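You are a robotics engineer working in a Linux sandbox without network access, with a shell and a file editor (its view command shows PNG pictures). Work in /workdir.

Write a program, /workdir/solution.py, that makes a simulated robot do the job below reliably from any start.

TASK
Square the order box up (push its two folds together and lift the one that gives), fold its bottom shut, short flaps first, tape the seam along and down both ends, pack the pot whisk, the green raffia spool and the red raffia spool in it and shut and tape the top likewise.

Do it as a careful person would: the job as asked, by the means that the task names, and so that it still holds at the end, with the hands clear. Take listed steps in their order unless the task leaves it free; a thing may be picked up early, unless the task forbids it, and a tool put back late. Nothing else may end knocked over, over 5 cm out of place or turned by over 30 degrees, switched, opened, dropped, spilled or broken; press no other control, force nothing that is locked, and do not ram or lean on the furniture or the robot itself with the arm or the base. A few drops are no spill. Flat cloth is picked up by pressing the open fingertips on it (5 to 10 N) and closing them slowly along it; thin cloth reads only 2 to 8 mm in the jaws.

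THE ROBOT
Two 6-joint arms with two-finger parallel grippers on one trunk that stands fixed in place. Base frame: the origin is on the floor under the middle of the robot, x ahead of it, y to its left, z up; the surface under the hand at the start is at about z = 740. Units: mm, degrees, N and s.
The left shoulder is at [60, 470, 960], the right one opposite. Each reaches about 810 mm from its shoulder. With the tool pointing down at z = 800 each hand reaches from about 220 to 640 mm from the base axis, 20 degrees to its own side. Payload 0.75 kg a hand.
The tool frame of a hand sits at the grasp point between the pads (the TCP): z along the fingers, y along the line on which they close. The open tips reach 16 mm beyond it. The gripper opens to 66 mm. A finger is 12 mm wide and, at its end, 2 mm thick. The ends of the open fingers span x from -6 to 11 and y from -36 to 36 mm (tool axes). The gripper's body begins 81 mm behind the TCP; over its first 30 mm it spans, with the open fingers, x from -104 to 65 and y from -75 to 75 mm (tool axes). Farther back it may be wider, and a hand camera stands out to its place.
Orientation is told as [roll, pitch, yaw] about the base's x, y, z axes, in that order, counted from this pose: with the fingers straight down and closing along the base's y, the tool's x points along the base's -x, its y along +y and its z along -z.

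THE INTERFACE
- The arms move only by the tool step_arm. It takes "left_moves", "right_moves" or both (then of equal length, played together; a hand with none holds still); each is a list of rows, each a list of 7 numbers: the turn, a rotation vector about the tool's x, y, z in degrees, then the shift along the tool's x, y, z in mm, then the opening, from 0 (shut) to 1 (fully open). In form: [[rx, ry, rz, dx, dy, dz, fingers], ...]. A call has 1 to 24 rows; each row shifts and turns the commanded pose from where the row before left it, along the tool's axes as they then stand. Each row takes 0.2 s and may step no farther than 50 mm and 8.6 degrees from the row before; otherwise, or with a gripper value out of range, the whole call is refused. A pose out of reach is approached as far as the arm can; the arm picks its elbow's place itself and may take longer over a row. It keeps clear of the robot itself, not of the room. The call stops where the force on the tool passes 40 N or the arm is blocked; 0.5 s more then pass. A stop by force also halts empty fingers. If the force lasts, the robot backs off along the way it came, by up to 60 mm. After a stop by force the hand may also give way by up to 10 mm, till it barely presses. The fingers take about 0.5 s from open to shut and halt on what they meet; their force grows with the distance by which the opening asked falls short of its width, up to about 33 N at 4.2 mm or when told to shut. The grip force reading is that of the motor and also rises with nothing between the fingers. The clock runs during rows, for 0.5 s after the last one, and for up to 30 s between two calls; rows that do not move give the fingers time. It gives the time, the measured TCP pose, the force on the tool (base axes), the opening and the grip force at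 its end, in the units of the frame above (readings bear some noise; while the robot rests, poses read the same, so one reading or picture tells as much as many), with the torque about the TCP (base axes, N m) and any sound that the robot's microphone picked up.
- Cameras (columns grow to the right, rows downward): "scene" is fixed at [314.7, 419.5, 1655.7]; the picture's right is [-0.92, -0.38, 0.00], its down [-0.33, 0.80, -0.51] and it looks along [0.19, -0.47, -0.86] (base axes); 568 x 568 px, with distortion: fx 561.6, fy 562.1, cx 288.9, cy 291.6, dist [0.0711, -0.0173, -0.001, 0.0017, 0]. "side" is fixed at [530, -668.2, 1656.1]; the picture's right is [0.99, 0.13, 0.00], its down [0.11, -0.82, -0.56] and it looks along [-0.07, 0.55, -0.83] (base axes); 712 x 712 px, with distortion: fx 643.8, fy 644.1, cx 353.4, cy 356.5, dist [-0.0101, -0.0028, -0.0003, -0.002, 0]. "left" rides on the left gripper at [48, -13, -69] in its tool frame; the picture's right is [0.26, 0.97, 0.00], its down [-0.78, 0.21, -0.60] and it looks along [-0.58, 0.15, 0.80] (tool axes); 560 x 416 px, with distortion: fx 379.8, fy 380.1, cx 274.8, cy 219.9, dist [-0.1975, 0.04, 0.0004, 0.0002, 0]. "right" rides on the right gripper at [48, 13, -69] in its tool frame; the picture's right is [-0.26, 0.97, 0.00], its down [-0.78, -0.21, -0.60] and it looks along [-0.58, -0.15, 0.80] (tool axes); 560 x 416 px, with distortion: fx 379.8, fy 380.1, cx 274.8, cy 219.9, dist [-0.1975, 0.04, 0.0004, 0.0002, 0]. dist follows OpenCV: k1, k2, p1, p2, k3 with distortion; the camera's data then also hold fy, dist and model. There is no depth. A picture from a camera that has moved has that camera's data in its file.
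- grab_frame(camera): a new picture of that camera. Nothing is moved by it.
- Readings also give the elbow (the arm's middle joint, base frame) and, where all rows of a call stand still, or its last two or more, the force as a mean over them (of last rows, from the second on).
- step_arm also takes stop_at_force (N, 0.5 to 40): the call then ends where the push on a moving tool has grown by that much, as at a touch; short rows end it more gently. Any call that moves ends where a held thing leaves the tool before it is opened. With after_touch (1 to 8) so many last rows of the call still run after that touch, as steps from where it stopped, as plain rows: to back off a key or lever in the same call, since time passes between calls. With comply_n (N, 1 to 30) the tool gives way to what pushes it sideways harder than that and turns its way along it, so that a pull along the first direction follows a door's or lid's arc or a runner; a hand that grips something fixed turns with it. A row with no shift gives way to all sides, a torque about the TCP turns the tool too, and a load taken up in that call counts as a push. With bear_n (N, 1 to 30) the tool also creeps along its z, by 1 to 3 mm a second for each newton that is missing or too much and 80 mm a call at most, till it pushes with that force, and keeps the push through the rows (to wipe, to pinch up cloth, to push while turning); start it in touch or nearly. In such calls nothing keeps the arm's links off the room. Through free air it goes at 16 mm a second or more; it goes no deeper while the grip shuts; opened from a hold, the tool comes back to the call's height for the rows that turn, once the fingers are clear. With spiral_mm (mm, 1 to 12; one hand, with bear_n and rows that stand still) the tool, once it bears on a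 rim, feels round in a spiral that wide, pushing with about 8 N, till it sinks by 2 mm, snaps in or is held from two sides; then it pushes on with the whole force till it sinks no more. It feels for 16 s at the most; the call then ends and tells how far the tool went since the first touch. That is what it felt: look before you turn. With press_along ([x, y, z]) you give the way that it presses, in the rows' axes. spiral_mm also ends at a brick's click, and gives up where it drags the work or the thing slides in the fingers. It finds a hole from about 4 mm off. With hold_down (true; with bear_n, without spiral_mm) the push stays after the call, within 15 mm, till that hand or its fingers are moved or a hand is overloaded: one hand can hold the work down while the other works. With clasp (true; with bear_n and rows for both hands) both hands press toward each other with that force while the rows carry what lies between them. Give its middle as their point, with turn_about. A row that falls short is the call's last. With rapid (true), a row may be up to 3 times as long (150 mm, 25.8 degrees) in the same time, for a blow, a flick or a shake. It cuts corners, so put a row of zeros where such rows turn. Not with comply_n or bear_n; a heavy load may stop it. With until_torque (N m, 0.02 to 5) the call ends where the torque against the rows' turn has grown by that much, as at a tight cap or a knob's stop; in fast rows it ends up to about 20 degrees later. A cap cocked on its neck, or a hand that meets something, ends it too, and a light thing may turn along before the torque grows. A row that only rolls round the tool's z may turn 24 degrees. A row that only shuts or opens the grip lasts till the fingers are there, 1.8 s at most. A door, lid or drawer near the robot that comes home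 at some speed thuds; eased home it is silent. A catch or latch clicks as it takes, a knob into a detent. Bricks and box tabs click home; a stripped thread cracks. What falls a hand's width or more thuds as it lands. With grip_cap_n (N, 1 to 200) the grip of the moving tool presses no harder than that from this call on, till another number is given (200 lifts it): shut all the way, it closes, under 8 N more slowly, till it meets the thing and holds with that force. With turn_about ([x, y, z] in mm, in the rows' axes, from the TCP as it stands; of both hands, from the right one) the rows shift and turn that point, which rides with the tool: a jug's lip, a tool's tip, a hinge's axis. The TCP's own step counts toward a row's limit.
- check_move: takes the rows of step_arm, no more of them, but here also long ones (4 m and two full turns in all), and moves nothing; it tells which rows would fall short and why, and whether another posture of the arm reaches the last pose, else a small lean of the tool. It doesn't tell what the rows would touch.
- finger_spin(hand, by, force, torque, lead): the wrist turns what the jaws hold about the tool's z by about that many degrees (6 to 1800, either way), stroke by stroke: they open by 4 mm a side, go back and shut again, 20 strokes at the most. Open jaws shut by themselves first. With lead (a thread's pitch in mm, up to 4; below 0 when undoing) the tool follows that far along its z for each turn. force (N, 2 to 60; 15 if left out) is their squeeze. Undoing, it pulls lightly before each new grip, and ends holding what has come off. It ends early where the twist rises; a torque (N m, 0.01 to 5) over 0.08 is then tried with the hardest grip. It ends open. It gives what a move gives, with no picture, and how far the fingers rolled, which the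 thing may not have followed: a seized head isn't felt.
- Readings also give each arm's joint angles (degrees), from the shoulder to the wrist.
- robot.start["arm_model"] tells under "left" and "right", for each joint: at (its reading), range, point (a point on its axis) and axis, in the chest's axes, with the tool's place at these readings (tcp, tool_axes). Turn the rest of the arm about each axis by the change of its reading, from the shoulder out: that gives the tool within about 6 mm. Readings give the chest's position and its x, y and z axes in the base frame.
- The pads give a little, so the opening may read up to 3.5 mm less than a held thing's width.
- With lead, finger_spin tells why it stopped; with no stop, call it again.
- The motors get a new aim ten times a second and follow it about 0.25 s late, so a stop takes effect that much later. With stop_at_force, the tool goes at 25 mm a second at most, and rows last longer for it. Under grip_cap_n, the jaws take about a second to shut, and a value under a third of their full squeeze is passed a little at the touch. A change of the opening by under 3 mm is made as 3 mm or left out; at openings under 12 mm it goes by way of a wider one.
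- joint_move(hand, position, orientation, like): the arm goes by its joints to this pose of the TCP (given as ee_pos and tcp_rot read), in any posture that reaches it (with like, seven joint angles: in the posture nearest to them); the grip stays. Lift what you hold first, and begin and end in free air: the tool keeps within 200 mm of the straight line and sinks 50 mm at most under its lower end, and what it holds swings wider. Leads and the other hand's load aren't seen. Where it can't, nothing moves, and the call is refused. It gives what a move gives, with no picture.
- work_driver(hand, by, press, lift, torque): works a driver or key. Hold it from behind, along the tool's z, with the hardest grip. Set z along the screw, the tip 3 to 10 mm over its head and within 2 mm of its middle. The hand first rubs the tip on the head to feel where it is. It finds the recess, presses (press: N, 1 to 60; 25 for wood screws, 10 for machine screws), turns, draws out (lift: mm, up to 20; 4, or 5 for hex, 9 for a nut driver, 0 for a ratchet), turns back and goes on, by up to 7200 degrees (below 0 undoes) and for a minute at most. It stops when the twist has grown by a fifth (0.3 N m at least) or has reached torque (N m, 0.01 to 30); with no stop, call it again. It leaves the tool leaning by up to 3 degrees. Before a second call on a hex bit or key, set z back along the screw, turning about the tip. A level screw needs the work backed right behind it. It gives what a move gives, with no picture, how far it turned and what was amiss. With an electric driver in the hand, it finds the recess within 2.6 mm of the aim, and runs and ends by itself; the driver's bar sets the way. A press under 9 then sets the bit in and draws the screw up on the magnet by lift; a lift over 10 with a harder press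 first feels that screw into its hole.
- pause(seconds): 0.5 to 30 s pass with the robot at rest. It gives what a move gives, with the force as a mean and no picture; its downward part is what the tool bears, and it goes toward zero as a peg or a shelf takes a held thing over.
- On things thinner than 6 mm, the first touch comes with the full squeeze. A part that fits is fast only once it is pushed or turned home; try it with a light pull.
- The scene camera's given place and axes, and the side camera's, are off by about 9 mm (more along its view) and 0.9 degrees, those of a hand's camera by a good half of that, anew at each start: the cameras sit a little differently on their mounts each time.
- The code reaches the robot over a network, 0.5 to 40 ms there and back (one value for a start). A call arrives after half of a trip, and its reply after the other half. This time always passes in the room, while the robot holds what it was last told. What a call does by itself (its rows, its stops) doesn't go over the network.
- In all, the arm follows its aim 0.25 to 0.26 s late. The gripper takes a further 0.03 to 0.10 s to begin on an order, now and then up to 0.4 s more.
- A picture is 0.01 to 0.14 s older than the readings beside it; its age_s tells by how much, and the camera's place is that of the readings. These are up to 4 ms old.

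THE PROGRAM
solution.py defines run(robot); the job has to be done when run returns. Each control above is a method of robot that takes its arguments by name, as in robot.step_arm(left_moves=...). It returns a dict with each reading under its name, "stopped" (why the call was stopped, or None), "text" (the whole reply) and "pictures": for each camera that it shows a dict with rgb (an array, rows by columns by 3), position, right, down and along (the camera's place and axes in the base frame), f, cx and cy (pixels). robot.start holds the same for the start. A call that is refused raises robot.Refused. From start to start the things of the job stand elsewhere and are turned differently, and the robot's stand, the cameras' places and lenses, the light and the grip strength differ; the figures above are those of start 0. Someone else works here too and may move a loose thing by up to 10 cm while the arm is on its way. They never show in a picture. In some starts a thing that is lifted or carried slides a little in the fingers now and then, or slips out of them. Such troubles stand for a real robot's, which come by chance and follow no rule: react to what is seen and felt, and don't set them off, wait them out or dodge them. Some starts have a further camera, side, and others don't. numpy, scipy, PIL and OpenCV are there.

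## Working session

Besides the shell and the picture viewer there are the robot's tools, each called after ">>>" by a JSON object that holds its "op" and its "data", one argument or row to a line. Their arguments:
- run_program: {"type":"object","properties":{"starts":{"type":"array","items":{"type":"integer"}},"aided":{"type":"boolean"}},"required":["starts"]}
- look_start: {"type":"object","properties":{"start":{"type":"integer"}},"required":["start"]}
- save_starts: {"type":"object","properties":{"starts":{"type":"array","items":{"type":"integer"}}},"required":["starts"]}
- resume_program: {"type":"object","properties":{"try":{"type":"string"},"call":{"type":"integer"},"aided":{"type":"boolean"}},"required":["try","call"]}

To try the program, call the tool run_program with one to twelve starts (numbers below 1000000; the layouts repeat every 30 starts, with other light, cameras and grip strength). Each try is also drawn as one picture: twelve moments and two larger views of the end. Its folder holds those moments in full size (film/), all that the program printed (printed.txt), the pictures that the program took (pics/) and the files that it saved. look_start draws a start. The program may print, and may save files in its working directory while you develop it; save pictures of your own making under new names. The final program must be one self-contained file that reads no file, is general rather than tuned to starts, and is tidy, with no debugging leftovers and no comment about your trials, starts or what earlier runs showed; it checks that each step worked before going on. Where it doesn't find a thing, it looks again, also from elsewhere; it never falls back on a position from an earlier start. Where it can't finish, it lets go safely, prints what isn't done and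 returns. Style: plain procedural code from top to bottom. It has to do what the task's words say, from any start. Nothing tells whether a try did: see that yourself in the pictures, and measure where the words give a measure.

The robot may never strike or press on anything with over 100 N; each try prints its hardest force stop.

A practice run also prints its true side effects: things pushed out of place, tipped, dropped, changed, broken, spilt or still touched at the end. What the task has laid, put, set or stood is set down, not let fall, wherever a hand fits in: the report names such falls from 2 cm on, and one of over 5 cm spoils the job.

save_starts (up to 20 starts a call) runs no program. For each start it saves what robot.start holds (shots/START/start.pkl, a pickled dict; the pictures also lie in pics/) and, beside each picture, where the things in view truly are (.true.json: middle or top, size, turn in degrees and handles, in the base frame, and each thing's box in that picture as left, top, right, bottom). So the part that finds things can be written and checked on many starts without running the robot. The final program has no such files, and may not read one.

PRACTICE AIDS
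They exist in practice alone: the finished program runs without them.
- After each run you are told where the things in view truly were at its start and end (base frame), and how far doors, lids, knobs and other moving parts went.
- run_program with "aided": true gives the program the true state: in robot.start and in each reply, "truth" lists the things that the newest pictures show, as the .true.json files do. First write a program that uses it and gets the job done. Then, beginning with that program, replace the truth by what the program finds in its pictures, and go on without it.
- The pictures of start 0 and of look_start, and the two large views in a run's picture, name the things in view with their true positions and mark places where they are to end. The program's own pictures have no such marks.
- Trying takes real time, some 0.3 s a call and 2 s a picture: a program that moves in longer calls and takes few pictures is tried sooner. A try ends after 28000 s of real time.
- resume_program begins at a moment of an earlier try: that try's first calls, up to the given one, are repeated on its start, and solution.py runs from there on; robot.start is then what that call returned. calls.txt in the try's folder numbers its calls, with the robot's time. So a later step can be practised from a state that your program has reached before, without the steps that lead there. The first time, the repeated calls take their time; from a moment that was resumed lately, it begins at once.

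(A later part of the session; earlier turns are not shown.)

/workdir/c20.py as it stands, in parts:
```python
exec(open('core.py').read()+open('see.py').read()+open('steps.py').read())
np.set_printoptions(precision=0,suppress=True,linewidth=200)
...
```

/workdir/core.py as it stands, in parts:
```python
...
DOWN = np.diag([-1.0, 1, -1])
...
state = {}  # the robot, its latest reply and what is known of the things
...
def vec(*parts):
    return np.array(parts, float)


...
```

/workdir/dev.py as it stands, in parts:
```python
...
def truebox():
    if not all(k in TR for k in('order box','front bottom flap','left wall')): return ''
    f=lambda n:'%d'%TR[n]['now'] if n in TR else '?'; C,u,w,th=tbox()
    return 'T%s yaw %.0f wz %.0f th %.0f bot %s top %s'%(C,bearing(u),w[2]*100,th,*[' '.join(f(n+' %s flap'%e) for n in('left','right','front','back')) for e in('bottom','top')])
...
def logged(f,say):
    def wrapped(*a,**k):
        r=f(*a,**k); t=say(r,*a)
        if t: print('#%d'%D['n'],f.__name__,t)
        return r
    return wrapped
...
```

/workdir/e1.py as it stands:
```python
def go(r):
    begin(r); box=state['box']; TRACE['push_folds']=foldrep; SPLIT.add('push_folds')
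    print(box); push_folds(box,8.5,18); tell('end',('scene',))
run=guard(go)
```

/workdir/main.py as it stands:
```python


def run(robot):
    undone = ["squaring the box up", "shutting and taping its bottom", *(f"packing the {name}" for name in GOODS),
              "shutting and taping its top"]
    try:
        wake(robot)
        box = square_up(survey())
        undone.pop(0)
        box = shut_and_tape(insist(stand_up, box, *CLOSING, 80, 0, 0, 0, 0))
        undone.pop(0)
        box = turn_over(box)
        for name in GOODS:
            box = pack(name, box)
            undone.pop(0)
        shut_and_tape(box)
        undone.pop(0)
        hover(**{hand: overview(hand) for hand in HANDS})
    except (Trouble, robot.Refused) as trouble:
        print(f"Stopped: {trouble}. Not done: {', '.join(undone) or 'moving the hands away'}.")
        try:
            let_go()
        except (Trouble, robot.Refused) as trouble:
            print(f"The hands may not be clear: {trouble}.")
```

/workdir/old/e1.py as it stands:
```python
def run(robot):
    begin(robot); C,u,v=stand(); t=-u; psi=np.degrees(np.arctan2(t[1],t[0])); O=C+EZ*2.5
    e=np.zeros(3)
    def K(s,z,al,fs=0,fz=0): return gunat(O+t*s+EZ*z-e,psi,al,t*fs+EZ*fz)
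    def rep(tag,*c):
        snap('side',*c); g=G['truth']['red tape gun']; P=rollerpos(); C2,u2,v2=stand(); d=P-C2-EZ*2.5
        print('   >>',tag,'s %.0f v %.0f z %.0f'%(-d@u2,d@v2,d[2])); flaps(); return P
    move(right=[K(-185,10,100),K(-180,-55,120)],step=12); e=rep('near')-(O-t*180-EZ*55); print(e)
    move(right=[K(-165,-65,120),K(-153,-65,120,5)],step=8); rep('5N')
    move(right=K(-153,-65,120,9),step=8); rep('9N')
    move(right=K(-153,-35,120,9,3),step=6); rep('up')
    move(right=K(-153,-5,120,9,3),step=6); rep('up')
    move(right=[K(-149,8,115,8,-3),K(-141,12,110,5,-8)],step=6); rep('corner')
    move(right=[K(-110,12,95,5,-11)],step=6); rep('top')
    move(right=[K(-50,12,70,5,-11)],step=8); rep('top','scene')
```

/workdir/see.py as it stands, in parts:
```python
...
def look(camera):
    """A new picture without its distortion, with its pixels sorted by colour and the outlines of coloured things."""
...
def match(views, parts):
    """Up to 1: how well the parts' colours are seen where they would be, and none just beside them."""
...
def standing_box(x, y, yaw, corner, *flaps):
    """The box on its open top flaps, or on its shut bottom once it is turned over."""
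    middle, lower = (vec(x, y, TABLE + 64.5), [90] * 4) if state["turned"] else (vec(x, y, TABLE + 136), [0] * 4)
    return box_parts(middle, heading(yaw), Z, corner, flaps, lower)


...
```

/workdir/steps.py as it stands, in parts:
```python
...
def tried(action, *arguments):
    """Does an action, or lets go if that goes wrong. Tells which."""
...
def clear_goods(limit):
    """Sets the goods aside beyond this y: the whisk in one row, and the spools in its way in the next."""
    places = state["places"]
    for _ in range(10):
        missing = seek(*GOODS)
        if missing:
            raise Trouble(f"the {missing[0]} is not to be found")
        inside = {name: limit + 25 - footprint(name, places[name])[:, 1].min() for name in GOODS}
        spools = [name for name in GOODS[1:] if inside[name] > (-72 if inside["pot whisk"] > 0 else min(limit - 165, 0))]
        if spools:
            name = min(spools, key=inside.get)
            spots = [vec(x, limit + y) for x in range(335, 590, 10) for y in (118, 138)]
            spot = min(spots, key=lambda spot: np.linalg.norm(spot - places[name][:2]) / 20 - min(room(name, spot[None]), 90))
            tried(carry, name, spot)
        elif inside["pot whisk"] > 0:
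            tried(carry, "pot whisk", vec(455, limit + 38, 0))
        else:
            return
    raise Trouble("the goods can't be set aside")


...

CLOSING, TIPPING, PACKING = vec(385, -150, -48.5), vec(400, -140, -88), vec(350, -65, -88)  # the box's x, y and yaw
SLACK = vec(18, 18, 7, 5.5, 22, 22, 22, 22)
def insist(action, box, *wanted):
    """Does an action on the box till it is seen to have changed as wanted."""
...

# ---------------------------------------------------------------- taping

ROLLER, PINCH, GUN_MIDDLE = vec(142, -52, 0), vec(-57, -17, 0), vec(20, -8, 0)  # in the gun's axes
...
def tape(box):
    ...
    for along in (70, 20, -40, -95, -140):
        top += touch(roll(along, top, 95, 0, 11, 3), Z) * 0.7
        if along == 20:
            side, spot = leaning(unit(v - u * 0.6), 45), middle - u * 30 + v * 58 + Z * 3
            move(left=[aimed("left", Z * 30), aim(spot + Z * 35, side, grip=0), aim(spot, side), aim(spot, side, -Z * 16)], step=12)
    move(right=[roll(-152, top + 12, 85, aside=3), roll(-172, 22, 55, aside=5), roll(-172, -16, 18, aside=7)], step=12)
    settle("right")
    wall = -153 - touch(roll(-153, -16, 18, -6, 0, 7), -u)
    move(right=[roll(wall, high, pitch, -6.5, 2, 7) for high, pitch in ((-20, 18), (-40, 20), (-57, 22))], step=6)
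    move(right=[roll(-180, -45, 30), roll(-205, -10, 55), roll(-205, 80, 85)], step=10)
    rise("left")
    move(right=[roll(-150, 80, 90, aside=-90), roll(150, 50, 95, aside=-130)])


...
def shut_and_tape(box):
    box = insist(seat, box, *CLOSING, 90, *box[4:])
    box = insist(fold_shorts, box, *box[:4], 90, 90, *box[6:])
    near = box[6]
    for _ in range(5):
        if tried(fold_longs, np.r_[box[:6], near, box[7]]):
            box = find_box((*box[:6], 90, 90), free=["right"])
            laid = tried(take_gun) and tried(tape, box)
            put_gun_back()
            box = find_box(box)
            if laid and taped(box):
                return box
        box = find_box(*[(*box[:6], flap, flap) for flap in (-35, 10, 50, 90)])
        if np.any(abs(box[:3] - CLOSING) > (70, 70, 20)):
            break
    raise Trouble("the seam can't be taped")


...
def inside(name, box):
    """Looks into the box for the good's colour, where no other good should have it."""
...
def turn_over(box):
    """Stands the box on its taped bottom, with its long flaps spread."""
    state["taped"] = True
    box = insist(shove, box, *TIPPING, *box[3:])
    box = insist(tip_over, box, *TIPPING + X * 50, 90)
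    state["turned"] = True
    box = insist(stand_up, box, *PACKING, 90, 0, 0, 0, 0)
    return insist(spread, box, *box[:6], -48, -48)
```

View /workdir/v/a.png

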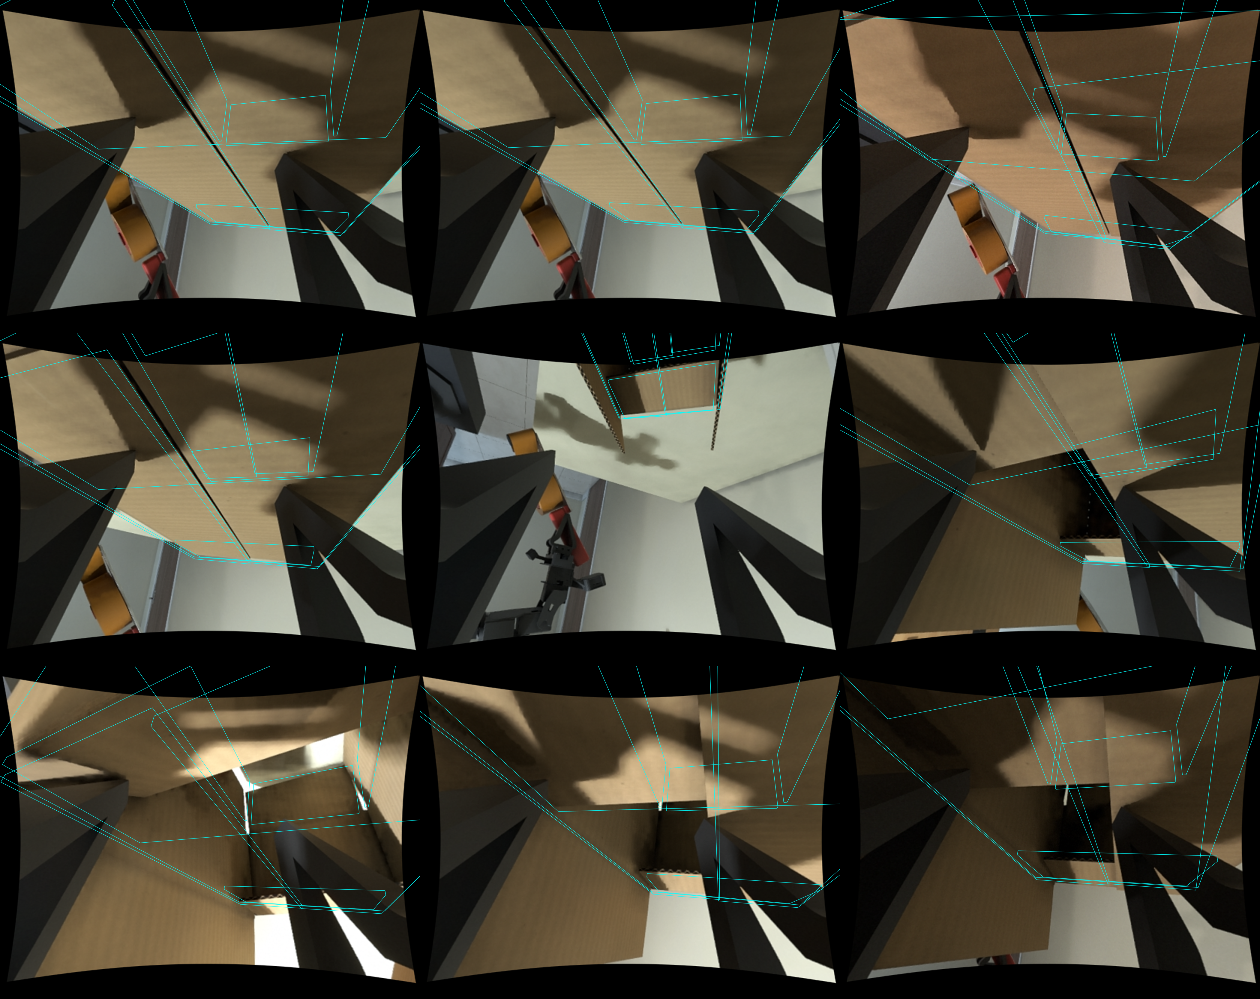

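```bash
cd /workdir; python3 - <<'E'
s=open('steps.py').read()
s=s.replace('''# ---------------------------------------------------------------- taping
''','''def flaps_down(box):
    """True if the left hand, from where it holds the flaps, sees no card where the near one would stand up."""
    views = [look("left")]
    return match(views, standing_box(*box)) > match(views, standing_box(*box[:6], 35, 90)) + 0.13


# ---------------------------------------------------------------- taping
''')
s=s.replace("laid = tried(take_gun) and tried(tape, box)","laid = flaps_down(box) and tried(take_gun) and tried(tape, box)")
open('steps.py','w').write(s)
E
cat >> dev.py <<'E'
flaps_down=logged(flaps_down,lambda r,*a:'' if r else 'NOT DOWN '+truebox())
E
echo 'run=guard(run)' > e1.py; ./mk see.py steps.py main.py dev.py e1.py
```

```text
(no output)
```

>>> {"op": "run_program", "data": {
  "starts": [8,9,10,11],
  "aided": true
}}

```text
start 8: the program ran to its end; ended at 1003 s after 540 calls; force stops 0; side effects: none; picture: runs/090_start8/film.png
truly, at the start (base frame, mm): order box middle [425.0, -185.0, 742.0], turned -90.0 degrees; pot whisk middle [443.0, 30.0, 764.0], turned -90.0 degrees; order box inside top [370.0, -185.0, 818.0], turned -90.0 degrees; green raffia spool middle [351.0, 214.0, 768.0], turned -40.0 degrees; red raffia spool middle [544.0, 189.0, 768.0], turned 176.0 degrees; order box left bottom flap middle [330.0, -122.0, 748.0], turned to 0.0 degrees (shut 90.0, open 0.0); order box front bottom flap middle [326.0, -185.0, 742.0], turned to 0.0 degrees (shut 90.0, open 0.0); order box left wall middle [425.0, -122.0, 748.0], turned to 2.0 degrees (shut 90.0, open 0.0); order box back bottom flap middle [326.0, -335.0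, 751.0], turned to 0.0 degrees (shut 90.0, open 0.0); order box left top flap middle [520.0, -122.0, 748.0], turned to 0.0 degrees (shut 90.0, open 0.0); order box back wall middle [425.0, -335.0, 751.0], turned to 178.0 degrees (shut 90.0, open 0.0); order box front top flap middle [524.0, -185.0, 742.0], turned to 0.0 degrees (shut 90.0, open 0.0); order box right bottom flap middle [330.0, -398.0, 744.0], turned to -0.0 degrees (shut 90.0, open 0.0); order box right wall middle [425.0, -398.0, 744.0], turned to 2.0 degrees (shut 90.0, open 0.0); order box back top flap middle [524.0, -335.0, 751.0], turned to 0.0 degrees (shut 90.0, open 0.0)
truly, at the end (base frame, mm): order box middle [449.0, -91.0, 802.0], turned -47.0 degrees; pot whisk middle [385.0, -163.0, 772.0], turned 45.0 degrees; order box inside top [392.0, -143.0, 748.0], turned -47.0 degrees; green raffia spool middle [389.0, -86.0, 774.0], turned 39.0 degrees; red raffia spool middle [441.0, -144.0, 772.0], turned -125.0 degrees; order box right top flap middle [462.0, -221.0, 859.0], turned to 90.0 degrees (shut 90.0, open 0.0); red tape gun middle [446.0, -597.0, 769.0], turned 14.0 degrees; order box back top flap middle [368.0, -174.0, 863.0], turned to 90.2 degrees (shut 90.0, open 0.0); order box right wall middle [489.0, -248.0, 802.0], turned to 87.6 degrees (shut 90.0, open 0.0); order box back wall middle [340.0, -200.0, 802.0], turned to 92.4 degrees (shut 90.0, open 0.0); order box left top flap middle [327.0, -70.0, 859.0], turned to 90.3 degrees (shut 90.0, open 0.0); order box front top flap middle [421.0, -117.0, 863.0], turned to 90.3 degrees (shut 90.0, open 0.0); order box left wall middle [300.0, -43.0, 802.0], turned to 87.6 degrees (shut 90.0, open 0.0); order box right bottom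 flap middle [462.0, -221.0, 745.0], turned to 89.7 degrees (shut 90.0, open 0.0); order box back bottom flap middle [368.0, -174.0, 742.0], turned to 90.0 degrees (shut 90.0, open 0.0)
truly, parts that move: order box left bottom flap turns from 90 (shut) to 0 (open) degrees: 0 at the start, -10.9 to 154.1 on the way, 89.7 at the end; order box front bottom flap turns from 90 (shut) to 0 (open) degrees: 0 at the start, 0 to 90.5 on the way, 90 at the end; order box left wall turns from 90 (shut) to 0 (open) degrees: 2 at the start, 2 to 135 on the way, 87.6 at the end; order box back bottom flap turns from 90 (shut) to 0 (open) degrees: 0 at the start, -13.4 to 90.4 on the way, 90 at the end; order box left top flap turns from 90 (shut) to 0 (open) degrees: 0 at the start, -11.3 to 152.7 on the way, 90.3 at the end; order box back wall turns from 90 (shut) to 0 (open) degrees: 178 at the start, 45 to 178 on the way, 92.4 at the end; order box front top flap turns from 90 (shut) to 0 (open) degrees: 0 at the start, -92.6 to 90.3 on the way, 90.3 at the end; order box right bottom flap turns from 90 (shut) to 0 (open) degrees: -0 at the start, -11.5 to 157.3 on the way, 89.7 at the end

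start 9: the program ran to its end; ended at 612 s after 319 calls; force stops 0; side effects: none; picture: runs/090_start9/film.png
truly, at the start (base frame, mm): order box middle [411.0, -194.0, 742.0], turned -74.0 degrees; pot whisk middle [423.0, 17.0, 764.0], turned 94.0 degrees; order box inside top [358.0, -209.0, 818.0], turned -74.0 degrees; green raffia spool middle [293.0, 166.0, 768.0], turned -153.0 degrees; red raffia spool middle [457.0, 101.0, 768.0], turned -157.0 degrees; order box left bottom flap middle [303.0, -160.0, 748.0], turned to 0.0 degrees (shut 90.0, open 0.0); order box front bottom flap middle [316.0, -221.0, 742.0], turned to 0.0 degrees (shut 90.0, open 0.0); order box left wall middle [394.0, -134.0, 748.0], turned to 2.0 degrees (shut 90.0, open 0.0); order box left top flap middle [485.0, -108.0, 748.0], turned to 0.0 degrees (shut 90.0, open 0.0); order box back bottom flap middle [356.0, -365.0, 751.0], turned to 0.0 degrees (shut 90.0, open 0.0); order box front top flap middle [506.0, -168.0, 742.0], turned to 0.0 degrees (shut 90.0, open 0.0); order box back wall middle [451.0, -339.0, 751.0], turned to 178.0 degrees (shut 90.0, open 0.0); order box right bottom flap middle [377.0, -425.0, 744.0], turned to -0.0 degrees (shut 90.0, open 0.0); leaflet middle [716.0, -7.0, 873.0], turned -86.0 degrees; order box back top flap middle [547.0, -312.0, 751.0], turned to 0.0 degrees (shut 90.0, open 0.0); order box right wall middle [468.0, -399.0, 744.0], turned to 2.0 degrees (shut 90.0, open 0.0)
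truly, at the end (base frame, mm): order box middle [387.0, -50.0, 802.0], turned -85.0 degrees; pot whisk middle [459.0, 173.0, 765.0], turned 91.0 degrees; order box inside top [311.0, -57.0, 748.0], turned -85.0 degrees; green raffia spool middle [334.0, 248.0, 768.0], turned -152.0 degrees; red raffia spool middle [474.0, 259.0, 768.0], turned -155.0 degrees; order box right top flap middle [323.0, -198.0, 897.0], turned to 0.0 degrees (shut 90.0, open 0.0); order box left top flap middle [299.0, 80.0, 897.0], turned to 0.0 degrees (shut 90.0, open 0.0); order box back top flap middle [203.0, -70.0, 884.0], turned to -57.6 degrees (shut 90.0, open 0.0); order box right wall middle [323.0, -198.0, 802.0], turned to 88.4 degrees (shut 90.0, open 0.0); order box left wall middle [299.0, 80.0, 802.0], turned to 88.4 degrees (shut 90.0, open 0.0); order box back wall middle [235.0, -68.0, 802.0], turned to 91.6 degrees (shut 90.0, open 0.0); order box front top flap middle [420.0, -47.0, 882.0], turned to -59.4 degrees (shut 90.0, open 0.0); order box right bottom flap middle [319.0, -160.0, 746.0], turned to 89.9 degrees (shut 90.0, open 0.0); order box left bottom flap middle [303.0, 42.0, 746.0], turned to 89.9 degrees (shut 90.0, open 0.0); order box back bottom flap middle [273.0, -64.0, 742.0], turned to 90.1 degrees (shut 90.0, open 0.0); order box front bottom flap middle [349.0, -53.0, 742.0], turned to 90.2 degrees (shut 90.0, open 0.0)
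truly, parts that move: order box left bottom flap turns from 90 (shut) to 0 (open) degrees: 0 at the start, -11.5 to 156.6 on the way, 89.9 at the end; order box front bottom flap turns from 90 (shut) to 0 (open) degrees: 0 at the start, 0 to 90.5 on the way, 90.2 at the end; order box left wall turns from 90 (shut) to 0 (open) degrees: 2 at the start, 2 to 135 on the way, 88.4 at the end; order box left top flap turns from 90 (shut) to 0 (open) degrees: 0 at the start, 0 to 0 on the way, 0 at the end; order box back bottom flap turns from 90 (shut) to 0 (open) degrees: 0 at the start, -14.6 to 90.5 on the way, 90.1 at the end; order box front top flap turns from 90 (shut) to 0 (open) degrees: 0 at the start, -101.5 to 3.2 on the way, -59.4 at the end; order box back wall turns from 90 (shut) to 0 (open) degrees: 178 at the start, 45 to 178 on the way, 91.6 at the end; order box right bottom flap turns from 90 (shut) to 0 (open) degrees: -0 at the start, -12.4 to 156.9 on the way, 89.9 at the end

start 10: the program ran to its end; ended at 1160 s after 581 calls; force stops 0; side effects: none; picture: runs/090_start10/film.png
truly, at the start (base frame, mm): order box middle [475.0, -135.0, 742.0], turned -90.0 degrees; pot whisk middle [382.0, 158.0, 764.0], turned 151.0 degrees; order box inside top [420.0, -135.0, 818.0], turned -90.0 degrees; green raffia spool middle [630.0, 189.0, 768.0], turned -151.0 degrees; red raffia spool middle [559.0, 273.0, 768.0], turned -26.0 degrees; order box left bottom flap middle [380.0, -72.0, 748.0], turned to 0.0 degrees (shut 90.0, open 0.0); order box front bottom flap middle [376.0, -135.0, 742.0], turned to 0.0 degrees (shut 90.0, open 0.0); order box left wall middle [475.0, -72.0, 748.0], turned to 2.0 degrees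 (shut 90.0, open 0.0); order box back bottom flap middle [376.0, -285.0, 751.0], turned to 0.0 degrees (shut 90.0, open 0.0); order box back wall middle [475.0, -285.0, 751.0], turned to 178.0 degrees (shut 90.0, open 0.0); order box left top flap middle [570.0, -72.0, 748.0], turned to 0.0 degrees (shut 90.0, open 0.0); order box front top flap middle [574.0, -135.0, 742.0], turned to 0.0 degrees (shut 90.0, open 0.0); order box right bottom flap middle [380.0, -348.0, 744.0], turned to -0.0 degrees (shut 90.0, open 0.0); order box right wall middle [475.0, -348.0, 744.0], turned to 2.0 degrees (shut 90.0, open 0.0); order box back top flap middle [574.0, -285.0, 751.0], turned to 0.0 degrees (shut 90.0, open 0.0); order box right top flap middle [570.0, -348.0, 744.0], turned to -0.0 degrees (shut 90.0, open 0.0)
truly, at the end (base frame, mm): order box middle [423.0, -106.0, 802.0], turned -46.0 degrees; pot whisk middle [336.0, -200.0, 771.0], turned 44.0 degrees; order box inside top [367.0, -159.0, 748.0], turned -46.0 degrees; green raffia spool middle [358.0, -104.0, 774.0], turned -73.0 degrees; red raffia spool middle [410.0, -162.0, 772.0], turned 38.0 degrees; order box right top flap middle [438.0, -236.0, 859.0], turned to 90.0 degrees (shut 90.0, open 0.0); red tape gun middle [498.0, -531.0, 769.0], turned 17.0 degrees; order box back top flap middle [343.0, -190.0, 863.0], turned to 90.1 degrees (shut 90.0, open 0.0); order box right wall middle [465.0, -262.0, 802.0], turned to 87.6 degrees (shut 90.0, open 0.0); order box back wall middle [316.0, -216.0, 802.0], turned to 92.4 degrees (shut 90.0, open 0.0); order box front top flap middle [395.0, -133.0, 863.0], turned to 90.3 degrees (shut 90.0, open 0.0); order box left top flap middle [301.0,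 -87.0, 859.0], turned to 90.0 degrees (shut 90.0, open 0.0); order box back bottom flap middle [343.0, -190.0, 742.0], turned to 90.0 degrees (shut 90.0, open 0.0); order box left wall middle [273.0, -60.0, 802.0], turned to 87.6 degrees (shut 90.0, open 0.0)
truly, parts that move: order box left bottom flap turns from 90 (shut) to 0 (open) degrees: 0 at the start, -10.8 to 152.2 on the way, 89.7 at the end; order box front bottom flap turns from 90 (shut) to 0 (open) degrees: 0 at the start, 0 to 90.4 on the way, 90 at the end; order box left wall turns from 90 (shut) to 0 (open) degrees: 2 at the start, 2 to 135 on the way, 87.6 at the end; order box back bottom flap turns from 90 (shut) to 0 (open) degrees: 0 at the start, -14.1 to 90.4 on the way, 90 at the end; order box back wall turns from 90 (shut) to 0 (open) degrees: 178 at the start, 45 to 178 on the way, 92.4 at the end; order box left top flap turns from 90 (shut) to 0 (open) degrees: 0 at the start, -10.8 to 149.8 on the way, 90 at the end; order box front top flap turns from 90 (shut) to 0 (open) degrees: 0 at the start, -99.5 to 90.3 on the way, 90.3 at the end; order box right bottom flap turns from 90 (shut) to 0 (open) degrees: -0 at the start, -11.1 to 157.1 on the way, 89.7 at the end

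start 11: the program ran to its end; ended at 700 s after 360 calls; force stops 0; side effects: none; picture: runs/090_start11/film.png
truly, at the start (base frame, mm): order box middle [458.0, -164.0, 742.0], turned -64.0 degrees; pot whisk middle [383.0, 57.0, 764.0], turned -76.0 degrees; order box inside top [409.0, -187.0, 818.0], turned -64.0 degrees; green raffia spool middle [451.0, 203.0, 768.0], turned 40.0 degrees; red raffia spool middle [581.0, 151.0, 768.0], turned 23.0 degrees; order box left bottom flap middle [345.0, -148.0, 748.0], turned to 0.0 degrees (shut 90.0, open 0.0); order box front bottom flap middle [369.0, -206.0, 742.0], turned to 0.0 degrees (shut 90.0, open 0.0); order box left wall middle [431.0, -107.0, 748.0], turned to 2.0 degrees (shut 90.0, open 0.0); order box back bottom flap middle [434.0, -342.0, 751.0], turned to 0.0 degrees (shut 90.0, open 0.0); order box back wall middle [523.0, -299.0, 751.0], turned to 178.0 degrees (shut 90.0, open 0.0); order box left top flap middle [517.0, -66.0, 748.0], turned to 0.0 degrees (shut 90.0, open 0.0); order box front top flap middle [547.0, -121.0, 742.0], turned to 0.0 degrees (shut 90.0, open 0.0); order box right bottom flap middle [464.0, -396.0, 744.0], turned to -0.0 degrees (shut 90.0, open 0.0); order box right wall middle [550.0, -356.0, 744.0], turned to 2.0 degrees (shut 90.0, open 0.0); order box back top flap middle [612.0, -256.0, 751.0], turned to 0.0 degrees (shut 90.0, open 0.0); order box right top flap middle [635.0, -314.0, 744.0], turned to -0.0 degrees (shut 90.0, open 0.0)
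truly, at the end (base frame, mm): order box middle [391.0, -65.0, 802.0], turned -89.0 degrees; pot whisk middle [456.0, 170.0, 765.0], turned -90.0 degrees; order box inside top [314.0, -66.0, 748.0], turned -89.0 degrees; green raffia spool middle [450.0, 253.0, 768.0], turned 39.0 degrees; red raffia spool middle [581.0, 250.0, 768.0], turned 23.0 degrees; order box right top flap middle [318.0, -208.0, 897.0], turned to 0.0 degrees (shut 90.0, open 0.0); order box left top flap middle [311.0, 71.0, 897.0], turned to 0.0 degrees (shut 90.0, open 0.0); order box back top flap middle [205.0, -73.0, 883.0], turned to -57.6 degrees (shut 90.0, open 0.0); order box right wall middle [318.0, -208.0, 802.0], turned to 88.5 degrees (shut 90.0, open 0.0); order box left wall middle [311.0, 71.0, 802.0], turned to 88.5 degrees (shut 90.0, open 0.0); order box front top flap middle [425.0, -64.0, 882.0], turned to -60.8 degrees (shut 90.0, open 0.0); order box back wall middle [238.0, -72.0, 802.0], turned to 91.5 degrees (shut 90.0, open 0.0); order box right bottom flap middle [316.0, -169.0, 746.0], turned to 90.1 degrees (shut 90.0, open 0.0); order box back bottom flap middle [276.0, -71.0, 742.0], turned to 90.2 degrees (shut 90.0, open 0.0); order box left bottom flap middle [313.0, 33.0, 746.0], turned to 89.9 degrees (shut 90.0, open 0.0); order box front bottom flap middle [353.0, -66.0, 742.0], turned to 90.2 degrees (shut 90.0, open 0.0)
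truly, parts that move: order box left bottom flap turns from 90 (shut) to 0 (open) degrees: 0 at the start, -12 to 155 on the way, 89.9 at the end; order box front bottom flap turns from 90 (shut) to 0 (open) degrees: 0 at the start, 0 to 90.5 on the way, 90.2 at the end; order box left wall turns from 90 (shut) to 0 (open) degrees: 2 at the start, 2 to 135 on the way, 88.5 at the end; order box back bottom flap turns from 90 (shut) to 0 (open) degrees: 0 at the start, -13.3 to 90.5 on the way, 90.2 at the end; order box back wall turns from 90 (shut) to 0 (open) degrees: 178 at the start, 45 to 178 on the way, 91.5 at the end; order box left top flap turns from 90 (shut) to 0 (open) degrees: 0 at the start, 0 to 0 on the way, 0 at the end; order box front top flap turns from 90 (shut) to 0 (open) degrees: 0 at the start, -103.3 to 4.6 on the way, -60.8 at the end; order box right bottom flap turns from 90 (shut) to 0 (open) degrees: -0 at the start, -11.9 to 157.4 on the way, 90.1 at the end
```

```bash
cd /workdir; ./M 150 090
```

```text
090_start10

#29 calibrate [477 -212 -90] min 0.89 T[475 -210 746] -90 wz L[0 0 0 1 -6 15] R[-5 -2 4 11 -12 -16]
#41 reach_for green 0.82 [632 188] err [2 -1]
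#61 reach_for pot w 0.56 [384 156 61] err [2 -2]
make_room@75 #75 [477 -211 -90 2] 0.91 T[475 -210 746] -90 wz 0 th 2 bot 0 0 0 0
make_room@84 #84 [434 -185 -87 2] 0.91 T[432 -184 746] -87 wz 0 th 2 bot 0 0 0 0
make_room@93 #93 [427 -184 -90 2] 0.91 T[425 -183 746] -90 wz 0 th 2 bot 0 0 0 0
square_up@115 #115 [422 -127 -90 91] 0.91 T[420 -127 819] -90 wz 0 th 91 bot 0 0 0 0
stand_up@135 #135 [386 -147 -48 85 0 -1 -0 5] 0.78 T[382 -146 876] -48 th 86 bot 0 0 0 1
seat@156 #156 [388 -156 -48 91 -2 -2 1 4] 0.81 T[384 -154 876] -48 th 91 bot -1 0 0 1
fold_shorts@171 #171 [386 -156 -50 89 90 90 -3 4] 0.78 T[383 -156 876] -49 th 88 bot 90 93 0 0
shut_and_tape@190 #190 [385 -157 -50 88 90 90 90 90] 0.87 T[383 -159 876] -49 th 88 bot 91 93 90 90 top 0 0 3 -1
#199 reach_for tape 0.80 [502 -549 12] err [3 2]
#209 roller_offset [-41 27]
#211 roller_offset [-28 30]
 #231 tape:1201 heard: snap
shut_and_tape@248 #248 [387 -158 -49 88 90 90 90 90] 0.89 T[385 -157 876] -49 th 88 bot 90 93 90 90
#251 tape_shades min 0.45 med 0.50 nan 0
#252 tape_shades min 0.25 med 0.53 nan 0 [60 60 60 60 58 58 56 55 53 53 52 52 51 50 50 25 28 35 37 41]
shove@261 #261 [391 -141 -86 88 90 90 88 91] 0.90 T[388 -140 876] -85 th 88 bot 90 93 90 90
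tip_over@272 #272 [453 -142 -88 92] 0.89 T[451 -141 818] -88 wz 0 th 88 bot 90 92 90 90
stand_up@289 #289 [350 -69 -89 91 4 1 -3 8] 0.72 T[348 -69 802] -89 th 88
spread@298 #298 [317 -65 -88 92 3 -2 -20 -55] 0.82 T[315 -65 802] -89 th 88 top 0 0 -54 -22
spread@311 #311 [259 -67 -90 94 -2 2 -42 -36] 0.76 T[262 -64 799] -90 wz -98 th 88 top 0 0 -57 -21
pack@319 #319 [258 -67 -91 94 0 -10 -34 -37] 0.74 T[262 -64 799] -90 wz -98 th 88 top 0 0 -57 -21
#326 reach_for pot w 0.73 [453 175 -1] err [-0 -1]
pack@339 #339 [267 -62 -89 95 -8 -9 -49 -24] 0.78 T[264 -64 799] -90 wz -97 th 88 bot 89 89 90 89 top 0 0 -56 -21
#348 reach_for green 0.78 [345 273] err [1 -0]
pack@368 #368 [267 -71 -89 97 -17 -0 -46 -31] 0.78 T[262 -66 800] -89 wz -99 th 88 bot 89 89 90 89 top 0 0 -57 -21
#378 reach_for red r 0.87 [560 273] err [1 -0]
seat@402 #402 [371 -163 -50 92 -0 2 -23 -60] 0.74 T[369 -162 803] -50 th 88 bot 89 89 89 89 top -1 -1 -57 -21
fold_shorts@416 #416 [371 -162 -50 92 90 90 -22 -57] 0.79 T[369 -163 804] -50 th 88 bot 89 89 89 89 top 89 87 -57 -21
shut_and_tape@434 #434 [373 -168 -48 94 90 90 90 90] 0.88 T[371 -168 803] -47 th 88 bot 89 89 89 89 top 90 90 90 90
#443 reach_for tape 0.81 [495 -541 14] err [2 3]
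#453 roller_offset [-50 25]
#455 roller_offset [-27 29]
 #473 tape:1201 heard: snap
shut_and_tape@490 #490 [373 -165 -47 94 90 90 90 90] 0.89 T[370 -164 802] -47 th 88 top 90 90 90 90
#493 tape_shades min 0.01 med 0.51 nan 0 [47 47 49 49 52 52 53 53 51 52 52 51 48 50 49 56 56 54 54 1]
#494 tape_shades min 0.20 med 0.53 nan 0 [57 57 58 59 58 58 57 56 54 53 52 51 50 48 48 33 29 27 23 20]
shut_and_tape@498 #498 [371 -163 -47 95 90 90 90 91] 0.89 T[370 -164 802] -47 th 88 top 90 90 90 90
shut_and_tape@518 #518 [374 -168 -48 96 90 90 90 90] 0.88 T[371 -166 802] -47 th 88 top 90 90 90 90
#527 reach_for tape 0.81 [499 -535 16] err [2 3]
#538 roller_offset [-47 28]
#540 roller_offset [-25 28]
 #558 tape:1201 heard: snap
shut_and_tape@575 #575 [371 -162 -47 95 90 90 90 90] 0.89 T[370 -162 802] -46 th 88 top 90 90 90 90
#578 tape_shades min 0.45 med 0.51 nan 0
#579 tape_shades min 0.23 med 0.53 nan 0 [58 58 59 59 58 57 58 56 55 54 51 51 50 49 48 37 32 29 25 23]
END T[370 -162 802] -46 th 88 top 90 90 90 90 t 1159.8
090_start11

#29 calibrate [491 -231 -64] min 0.88 T[491 -231 746] -64 wz L[13 4 -2 -33 -8 -26] R[-5 -2 7 8 -9 -33]
#33 recognise pot w 0.00 None
#43 reach_for green 0.76 [453 204] err [2 1]
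#50 recognise pot w 0.00 None
#60 reach_for red r 0.82 [581 152] err [0 1]
#68 recognise pot w 0.00 None
#79 reach_for pot w 0.64 [384 58 194] err [1 1]
make_room@91 #91 [491 -230 -64 1] 0.79 T[491 -231 746] -64 wz 0 th 2 bot 0 0 0 0
make_room@104 #104 [431 -186 -63 1] 0.73 T[434 -186 746] -62 wz 0 th 2 bot 0 0 0 0
make_room@121 #121 [431 -189 -90 2] 0.85 T[430 -188 746] -90 wz 0 th 2 bot 0 0 0 0
square_up@143 #143 [421 -132 -91 92] 0.79 T[420 -134 819] -91 wz 0 th 91 bot 0 0 0 0
stand_up@159 #159 [383 -148 -50 85 -1 4 -1 7] 0.76 T[384 -150 876] -50 th 84 bot 0 0 0 1
seat@175 #175 [383 -148 -49 91 -1 3 1 7] 0.75 T[383 -150 876] -49 th 91 bot 0 0 0 1
fold_shorts@192 #192 [379 -144 -49 90 90 90 -2 6] 0.75 T[380 -146 876] -49 th 87 bot 103 103 0 0
shut_and_tape@218 #218 [382 -149 -50 90 90 90 90 90] 0.72 T[381 -144 876] -48 th 88 bot 93 93 90 90 top 0 0 4 1
#227 reach_for tape 0.81 [544 -616 -3] err [4 2]
#237 roller_offset [-50 29]
#240 roller_offset [-26 30]
 #257 tape:1201 heard: snap
shut_and_tape@278 #278 [380 -143 -48 91 90 90 90 90] 0.75 T[383 -142 876] -48 th 89 bot 92 94 90 90
#281 tape_shades min 0.28 med 0.50 nan 0 [47 49 52 53 55 55 55 54 54 54 52 50 51 49 49 45 41 36 29 28]
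#282 tape_shades min 0.48 med 0.58 nan 0
shove@291 #291 [405 -142 -87 88 90 90 89 90] 0.79 T[404 -144 876] -87 th 89 bot 92 93 90 90
tip_over@302 #302 [452 -140 -87 93] 0.79 T[451 -143 818] -87 wz 0 th 88 bot 91 92 90 90
stand_up@322 #322 [354 -74 -89 91 5 6 2 2] 0.81 T[350 -74 802] -89 th 88 bot 90 91 90 90
spread@331 #331 [328 -70 -89 92 4 6 -23 -26] 0.79 T[326 -71 802] -89 th 89 top 0 0 -53 -24
spread@340 #340 [319 -69 -89 91 5 6 -52 -24] 0.79 T[317 -70 802] -89 th 88 top 0 0 -58 -51
spread@349 #349 [317 -68 -89 91 5 5 -57 -23] 0.79 T[315 -69 802] -89 th 88 top 0 0 -59 -55
spread@357 #358 [317 -68 -89 92 4 5 -61 -21] 0.79 T[314 -68 802] -89 th 88 top 0 0 -60 -57
Stopped: spread has not worked. Not done: packing the pot whisk, packing the green raffia spool, packing the red raffia spool, shutting and taping its
END T[314 -68 802] -89 th 88 top 0 0 -60 -57 t 700.1
090_start8

#29 calibrate [423 -265 -90] min 0.89 T[425 -260 746] -90 wz L[-8 -3 -0 28 4 -13] R[9 1 1 -42 10 12]
#41 reach_for green 0.81 [350 211] err [-1 -3]
#55 reach_for red r 0.93 [543 185] err [-1 -4]
#75 reach_for pot w 0.71 [441 26 179] err [-2 -4]
#93 reach_for pot w 0.81 [460 137 182] err [-1 -3]
#112 reach_for pot w 0.75 [459 160 182] err [-1 -3]
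#129 reach_for pot w 0.80 [453 155 178] err [-0 -3]
make_room@143 #143 [422 -265 -90 2] 0.92 T[425 -260 746] -90 wz 0 th 2 bot 0 0 0 0
make_room@152 #152 [436 -190 -88 2] 0.92 T[438 -185 746] -88 wz 0 th 2 bot 0 0 0 0
make_room@161 #161 [427 -183 -92 2] 0.92 T[428 -178 746] -92 wz 0 th 2 bot 0 0 0 0
square_up@184 #184 [423 -131 -93 91] 0.90 T[424 -126 819] -92 wz 0 th 91 bot 0 0 0 0
stand_up@201 #201 [385 -150 -49 86 3 4 1 6] 0.76 T[387 -144 876] -48 th 85 bot 0 0 0 1
seat@217 #217 [386 -150 -48 90 1 1 -2 7] 0.76 T[386 -147 876] -47 th 90 bot -1 0 0 1
fold_shorts@233 #233 [382 -151 -49 88 90 90 -2 4] 0.81 T[384 -145 876] -48 th 87 bot 102 102 0 0
shut_and_tape@254 #254 [383 -150 -49 87 90 90 90 90] 0.86 T[386 -146 876] -48 th 88 bot 91 93 90 90
#263 reach_for tape 0.75 [447 -602 12] err [-2 -1]
#274 roller_offset [-45 28]
#276 roller_offset [-26 29]
 #295 tape:1201 heard: snap
shut_and_tape@312 #312 [384 -147 -48 88 90 90 90 90] 0.89 T[385 -141 876] -47 th 88 bot 91 93 90 90
#315 tape_shades min 0.18 med 0.45 nan 0 [42 45 44 46 48 48 48 48 48 47 47 46 45 45 45 35 29 23 19 18]
#316 tape_shades min 0.14 med 0.53 nan 0 [60 60 60 58 58 59 56 55 54 53 52 51 51 52 52 14 14 15 16 19]
shove@325 #325 [394 -144 -86 87 90 90 89 91] 0.89 T[395 -139 876] -85 th 88 bot 91 93 90 90
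tip_over@337 #337 [453 -142 -87 93] 0.90 T[455 -138 818] -87 wz 0 th 88 bot 90 92 90 90
stand_up@354 #354 [356 -76 -90 92 5 7 -3 9] 0.75 T[357 -71 802] -89 th 88
spread@363 #363 [335 -72 -90 92 5 6 -29 -54] 0.85 T[337 -68 802] -89 th 88 top 0 0 -50 -28
pack@367 #367 [334 -71 -89 92 5 -3 -28 -52] 0.83 T[337 -68 802] -89 th 88 top 0 0 -50 -28
#375 reach_for pot w 0.78 [456 170 180] err [-1 -3]
pack@389 #389 [334 -72 -89 91 4 6 -27 -53] 0.79 T[337 -68 802] -89 th 88 top 0 0 -50 -28
#397 reach_for green 0.82 [347 255] err [-0 -3]
pack@412 #412 [334 -72 -90 92 4 6 -26 -55] 0.74 T[337 -68 802] -89 th 88 top 0 0 -50 -28
#422 reach_for red r 0.91 [549 253] err [-1 -4]
seat@446 #446 [386 -151 -49 92 2 3 -29 -55] 0.79 T[390 -146 802] -49 th 88 top -1 0 -50 -28
fold_shorts@458 #458 [389 -155 -50 92 90 90 -28 -54] 0.81 T[392 -150 802] -49 th 88 top 90 88 -50 -28
shut_and_tape@477 #477 [393 -153 -49 93 90 90 91 90] 0.88 T[396 -149 802] -48 th 88 top 90 90 90 90
#486 reach_for tape 0.74 [445 -601 14] err [-2 -1]
#496 roller_offset [-40 21]
#499 roller_offset [-24 30]
 #518 tape:1201 heard: snap, rip, snap
shut_and_tape@535 #535 [391 -149 -48 94 90 90 91 90] 0.89 T[395 -146 802] -47 th 88 top 90 90 90 90
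#538 tape_shades min 0.21 med 0.45 nan 0 [38 40 42 43 45 46 47 49 46 47 46 47 46 45 46 28 25 23 21 21]
#539 tape_shades min 0.17 med 0.55 nan 0 [60 59 60 60 58 58 58 57 56 56 54 52 51 51 50 25 18 17 19 20]
END T[395 -146 802] -47 th 88 top 90 90 90 90 t 1003.2
090_start9

#29 calibrate [425 -267 -75] min 0.86 T[432 -266 746] -74 wz L[16 4 0 -39 -1 15] R[-11 1 1 29 16 -17]
#33 recognise pot w 0.77 [412 22 2] err [-11 5]
#41 reach_for green 0.82 [290 167] err [-3 1]
#48 recognise pot w 0.77 [411 23 2] err [-12 6]
#56 reach_for red r 0.87 [453 101] err [-4 0]
#65 recognise pot w 0.79 [412 22 3] err [-11 5]
#74 reach_for pot w 0.78 [417 17 3] err [-6 0]
make_room@86 #86 [424 -266 -75 2] 0.91 T[432 -266 746] -74 wz 0 th 2 bot 0 0 0 0
make_room@95 #95 [440 -193 -71 2] 0.91 T[447 -192 746] -70 wz 0 th 2 bot 0 0 0 0
make_room@104 #104 [428 -185 -92 2] 0.92 T[435 -185 746] -91 wz 0 th 2 bot 0 0 0 0
square_up@128 #128 [427 -131 -92 91] 0.92 T[433 -131 819] -92 wz 0 th 91 bot 0 0 0 0
stand_up@144 #144 [379 -146 -47 86 2 3 0 4] 0.84 T[387 -147 876] -48 th 86 bot 0 0 0 1
seat@158 #158 [382 -146 -49 91 -2 -1 3 6] 0.83 T[387 -147 876] -49 th 91 bot 0 -1 0 1
fold_shorts@169 #169 [380 -145 -49 89 90 90 3 5] 0.81 T[387 -147 876] -49 th 88 bot 93 93 0 1
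shut_and_tape@187 #187 [380 -146 -49 89 90 90 91 90] 0.86 T[386 -148 876] -48 th 88 bot 93 93 90 90 top 0 0 3 -1
#195 reach_for tape 0.77 [510 -563 5] err [-4 4]
#205 roller_offset [-47 28]
#207 roller_offset [-25 30]
 #227 tape:1201 heard: snap
shut_and_tape@244 #244 [381 -144 -48 89 90 90 91 90] 0.90 T[387 -144 876] -48 th 88 bot 93 93 90 90
#247 tape_shades min 0.22 med 0.49 nan 0 [41 43 45 48 49 51 52 53 53 53 52 52 51 50 50 34 29 25 22 22]
#248 tape_shades min 0.24 med 0.56 nan 0 [61 62 62 61 61 60 59 57 57 56 55 54 52 53 53 24 31 35 38 41]
shove@257 #257 [396 -143 -86 88 90 90 90 90] 0.92 T[402 -143 876] -86 th 88 bot 93 93 90 90
tip_over@269 #269 [449 -143 -88 92] 0.90 T[455 -143 818] -87 wz 0 th 88 bot 91 91 90 90
stand_up@281 #281 [351 -70 -89 91 5 1 1 1] 0.85 T[355 -70 802] -89 th 88 top 0 0 -3 1
spread@290 #290 [320 -66 -88 92 5 2 -20 -23] 0.87 T[326 -66 802] -87 th 88 top 0 0 -52 -22
spread@299 #299 [311 -64 -87 92 4 2 -52 -21] 0.88 T[316 -63 802] -86 th 88 top 0 0 -57 -51
spread@308 #308 [307 -60 -85 92 5 2 -58 -20] 0.87 T[313 -61 802] -85 th 88 top 0 0 -59 -56
spread@317 #317 [307 -59 -86 92 4 2 -59 -21] 0.88 T[311 -59 802] -85 th 88 top 0 0 -59 -57
Stopped: spread has not worked. Not done: packing the pot whisk, packing the green raffia spool, packing the red raffia spool, shutting and taping its
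END T[311 -59 802] -85 th 88 top 0 0 -59 -57 t 611.7
```

```bash
cd /workdir; python3 - <<'E'
s=open('steps.py').read()
s=s.replace("vec(350, -65, -88)  # the box's","vec(378, -65, -88)  # the box's")
s=s.replace('''    return insist(spread, box, *box[:6], -48, -48)''','''    box[6] = -25  # the near flap is then hardly to be seen against the wall
    return insist(spread, box, *box[:7], -52)''')
s=s.replace("((-20, 18), (-40, 20), (-57, 22))","((-20, 18), (-40, 20), (-61, 22))")
s=s.replace('''    near = box[6]
    for _ in range(5):
        if tried(fold_longs, np.r_[box[:6], near, box[7]]):''','''    for attempt in range(5):
        if tried(fold_longs, np.r_[box[:6], max(-30 * state["turned"] - 15 * attempt, -60), box[7]]):''')
s=s.replace('''inside = {name: limit + 25 - footprint''','''inside = {name: limit + 12 - footprint''').replace('''(-72 if inside["pot whisk"] > 0 else min(limit - 165, 0))''','''(-85 if inside["pot whisk"] > 0 else min(limit - 178, -13))''')
open('steps.py','w').write(s)
from PIL import Image
ims=[Image.open('runs/090_start%d/film.png'%n) for n in(8,10)]
ims=[i.crop((0,i.height-400,i.width,i.height)) for i in ims]
o=Image.new('RGB',(1280,800)); o.paste(ims[0],(0,0)); o.paste(ims[1],(0,400)); o.save('v/b.png')
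E
./V 4 320 090_8:315,316,538,539 090_10:493,494,578,579
```

```text
(no output)
```

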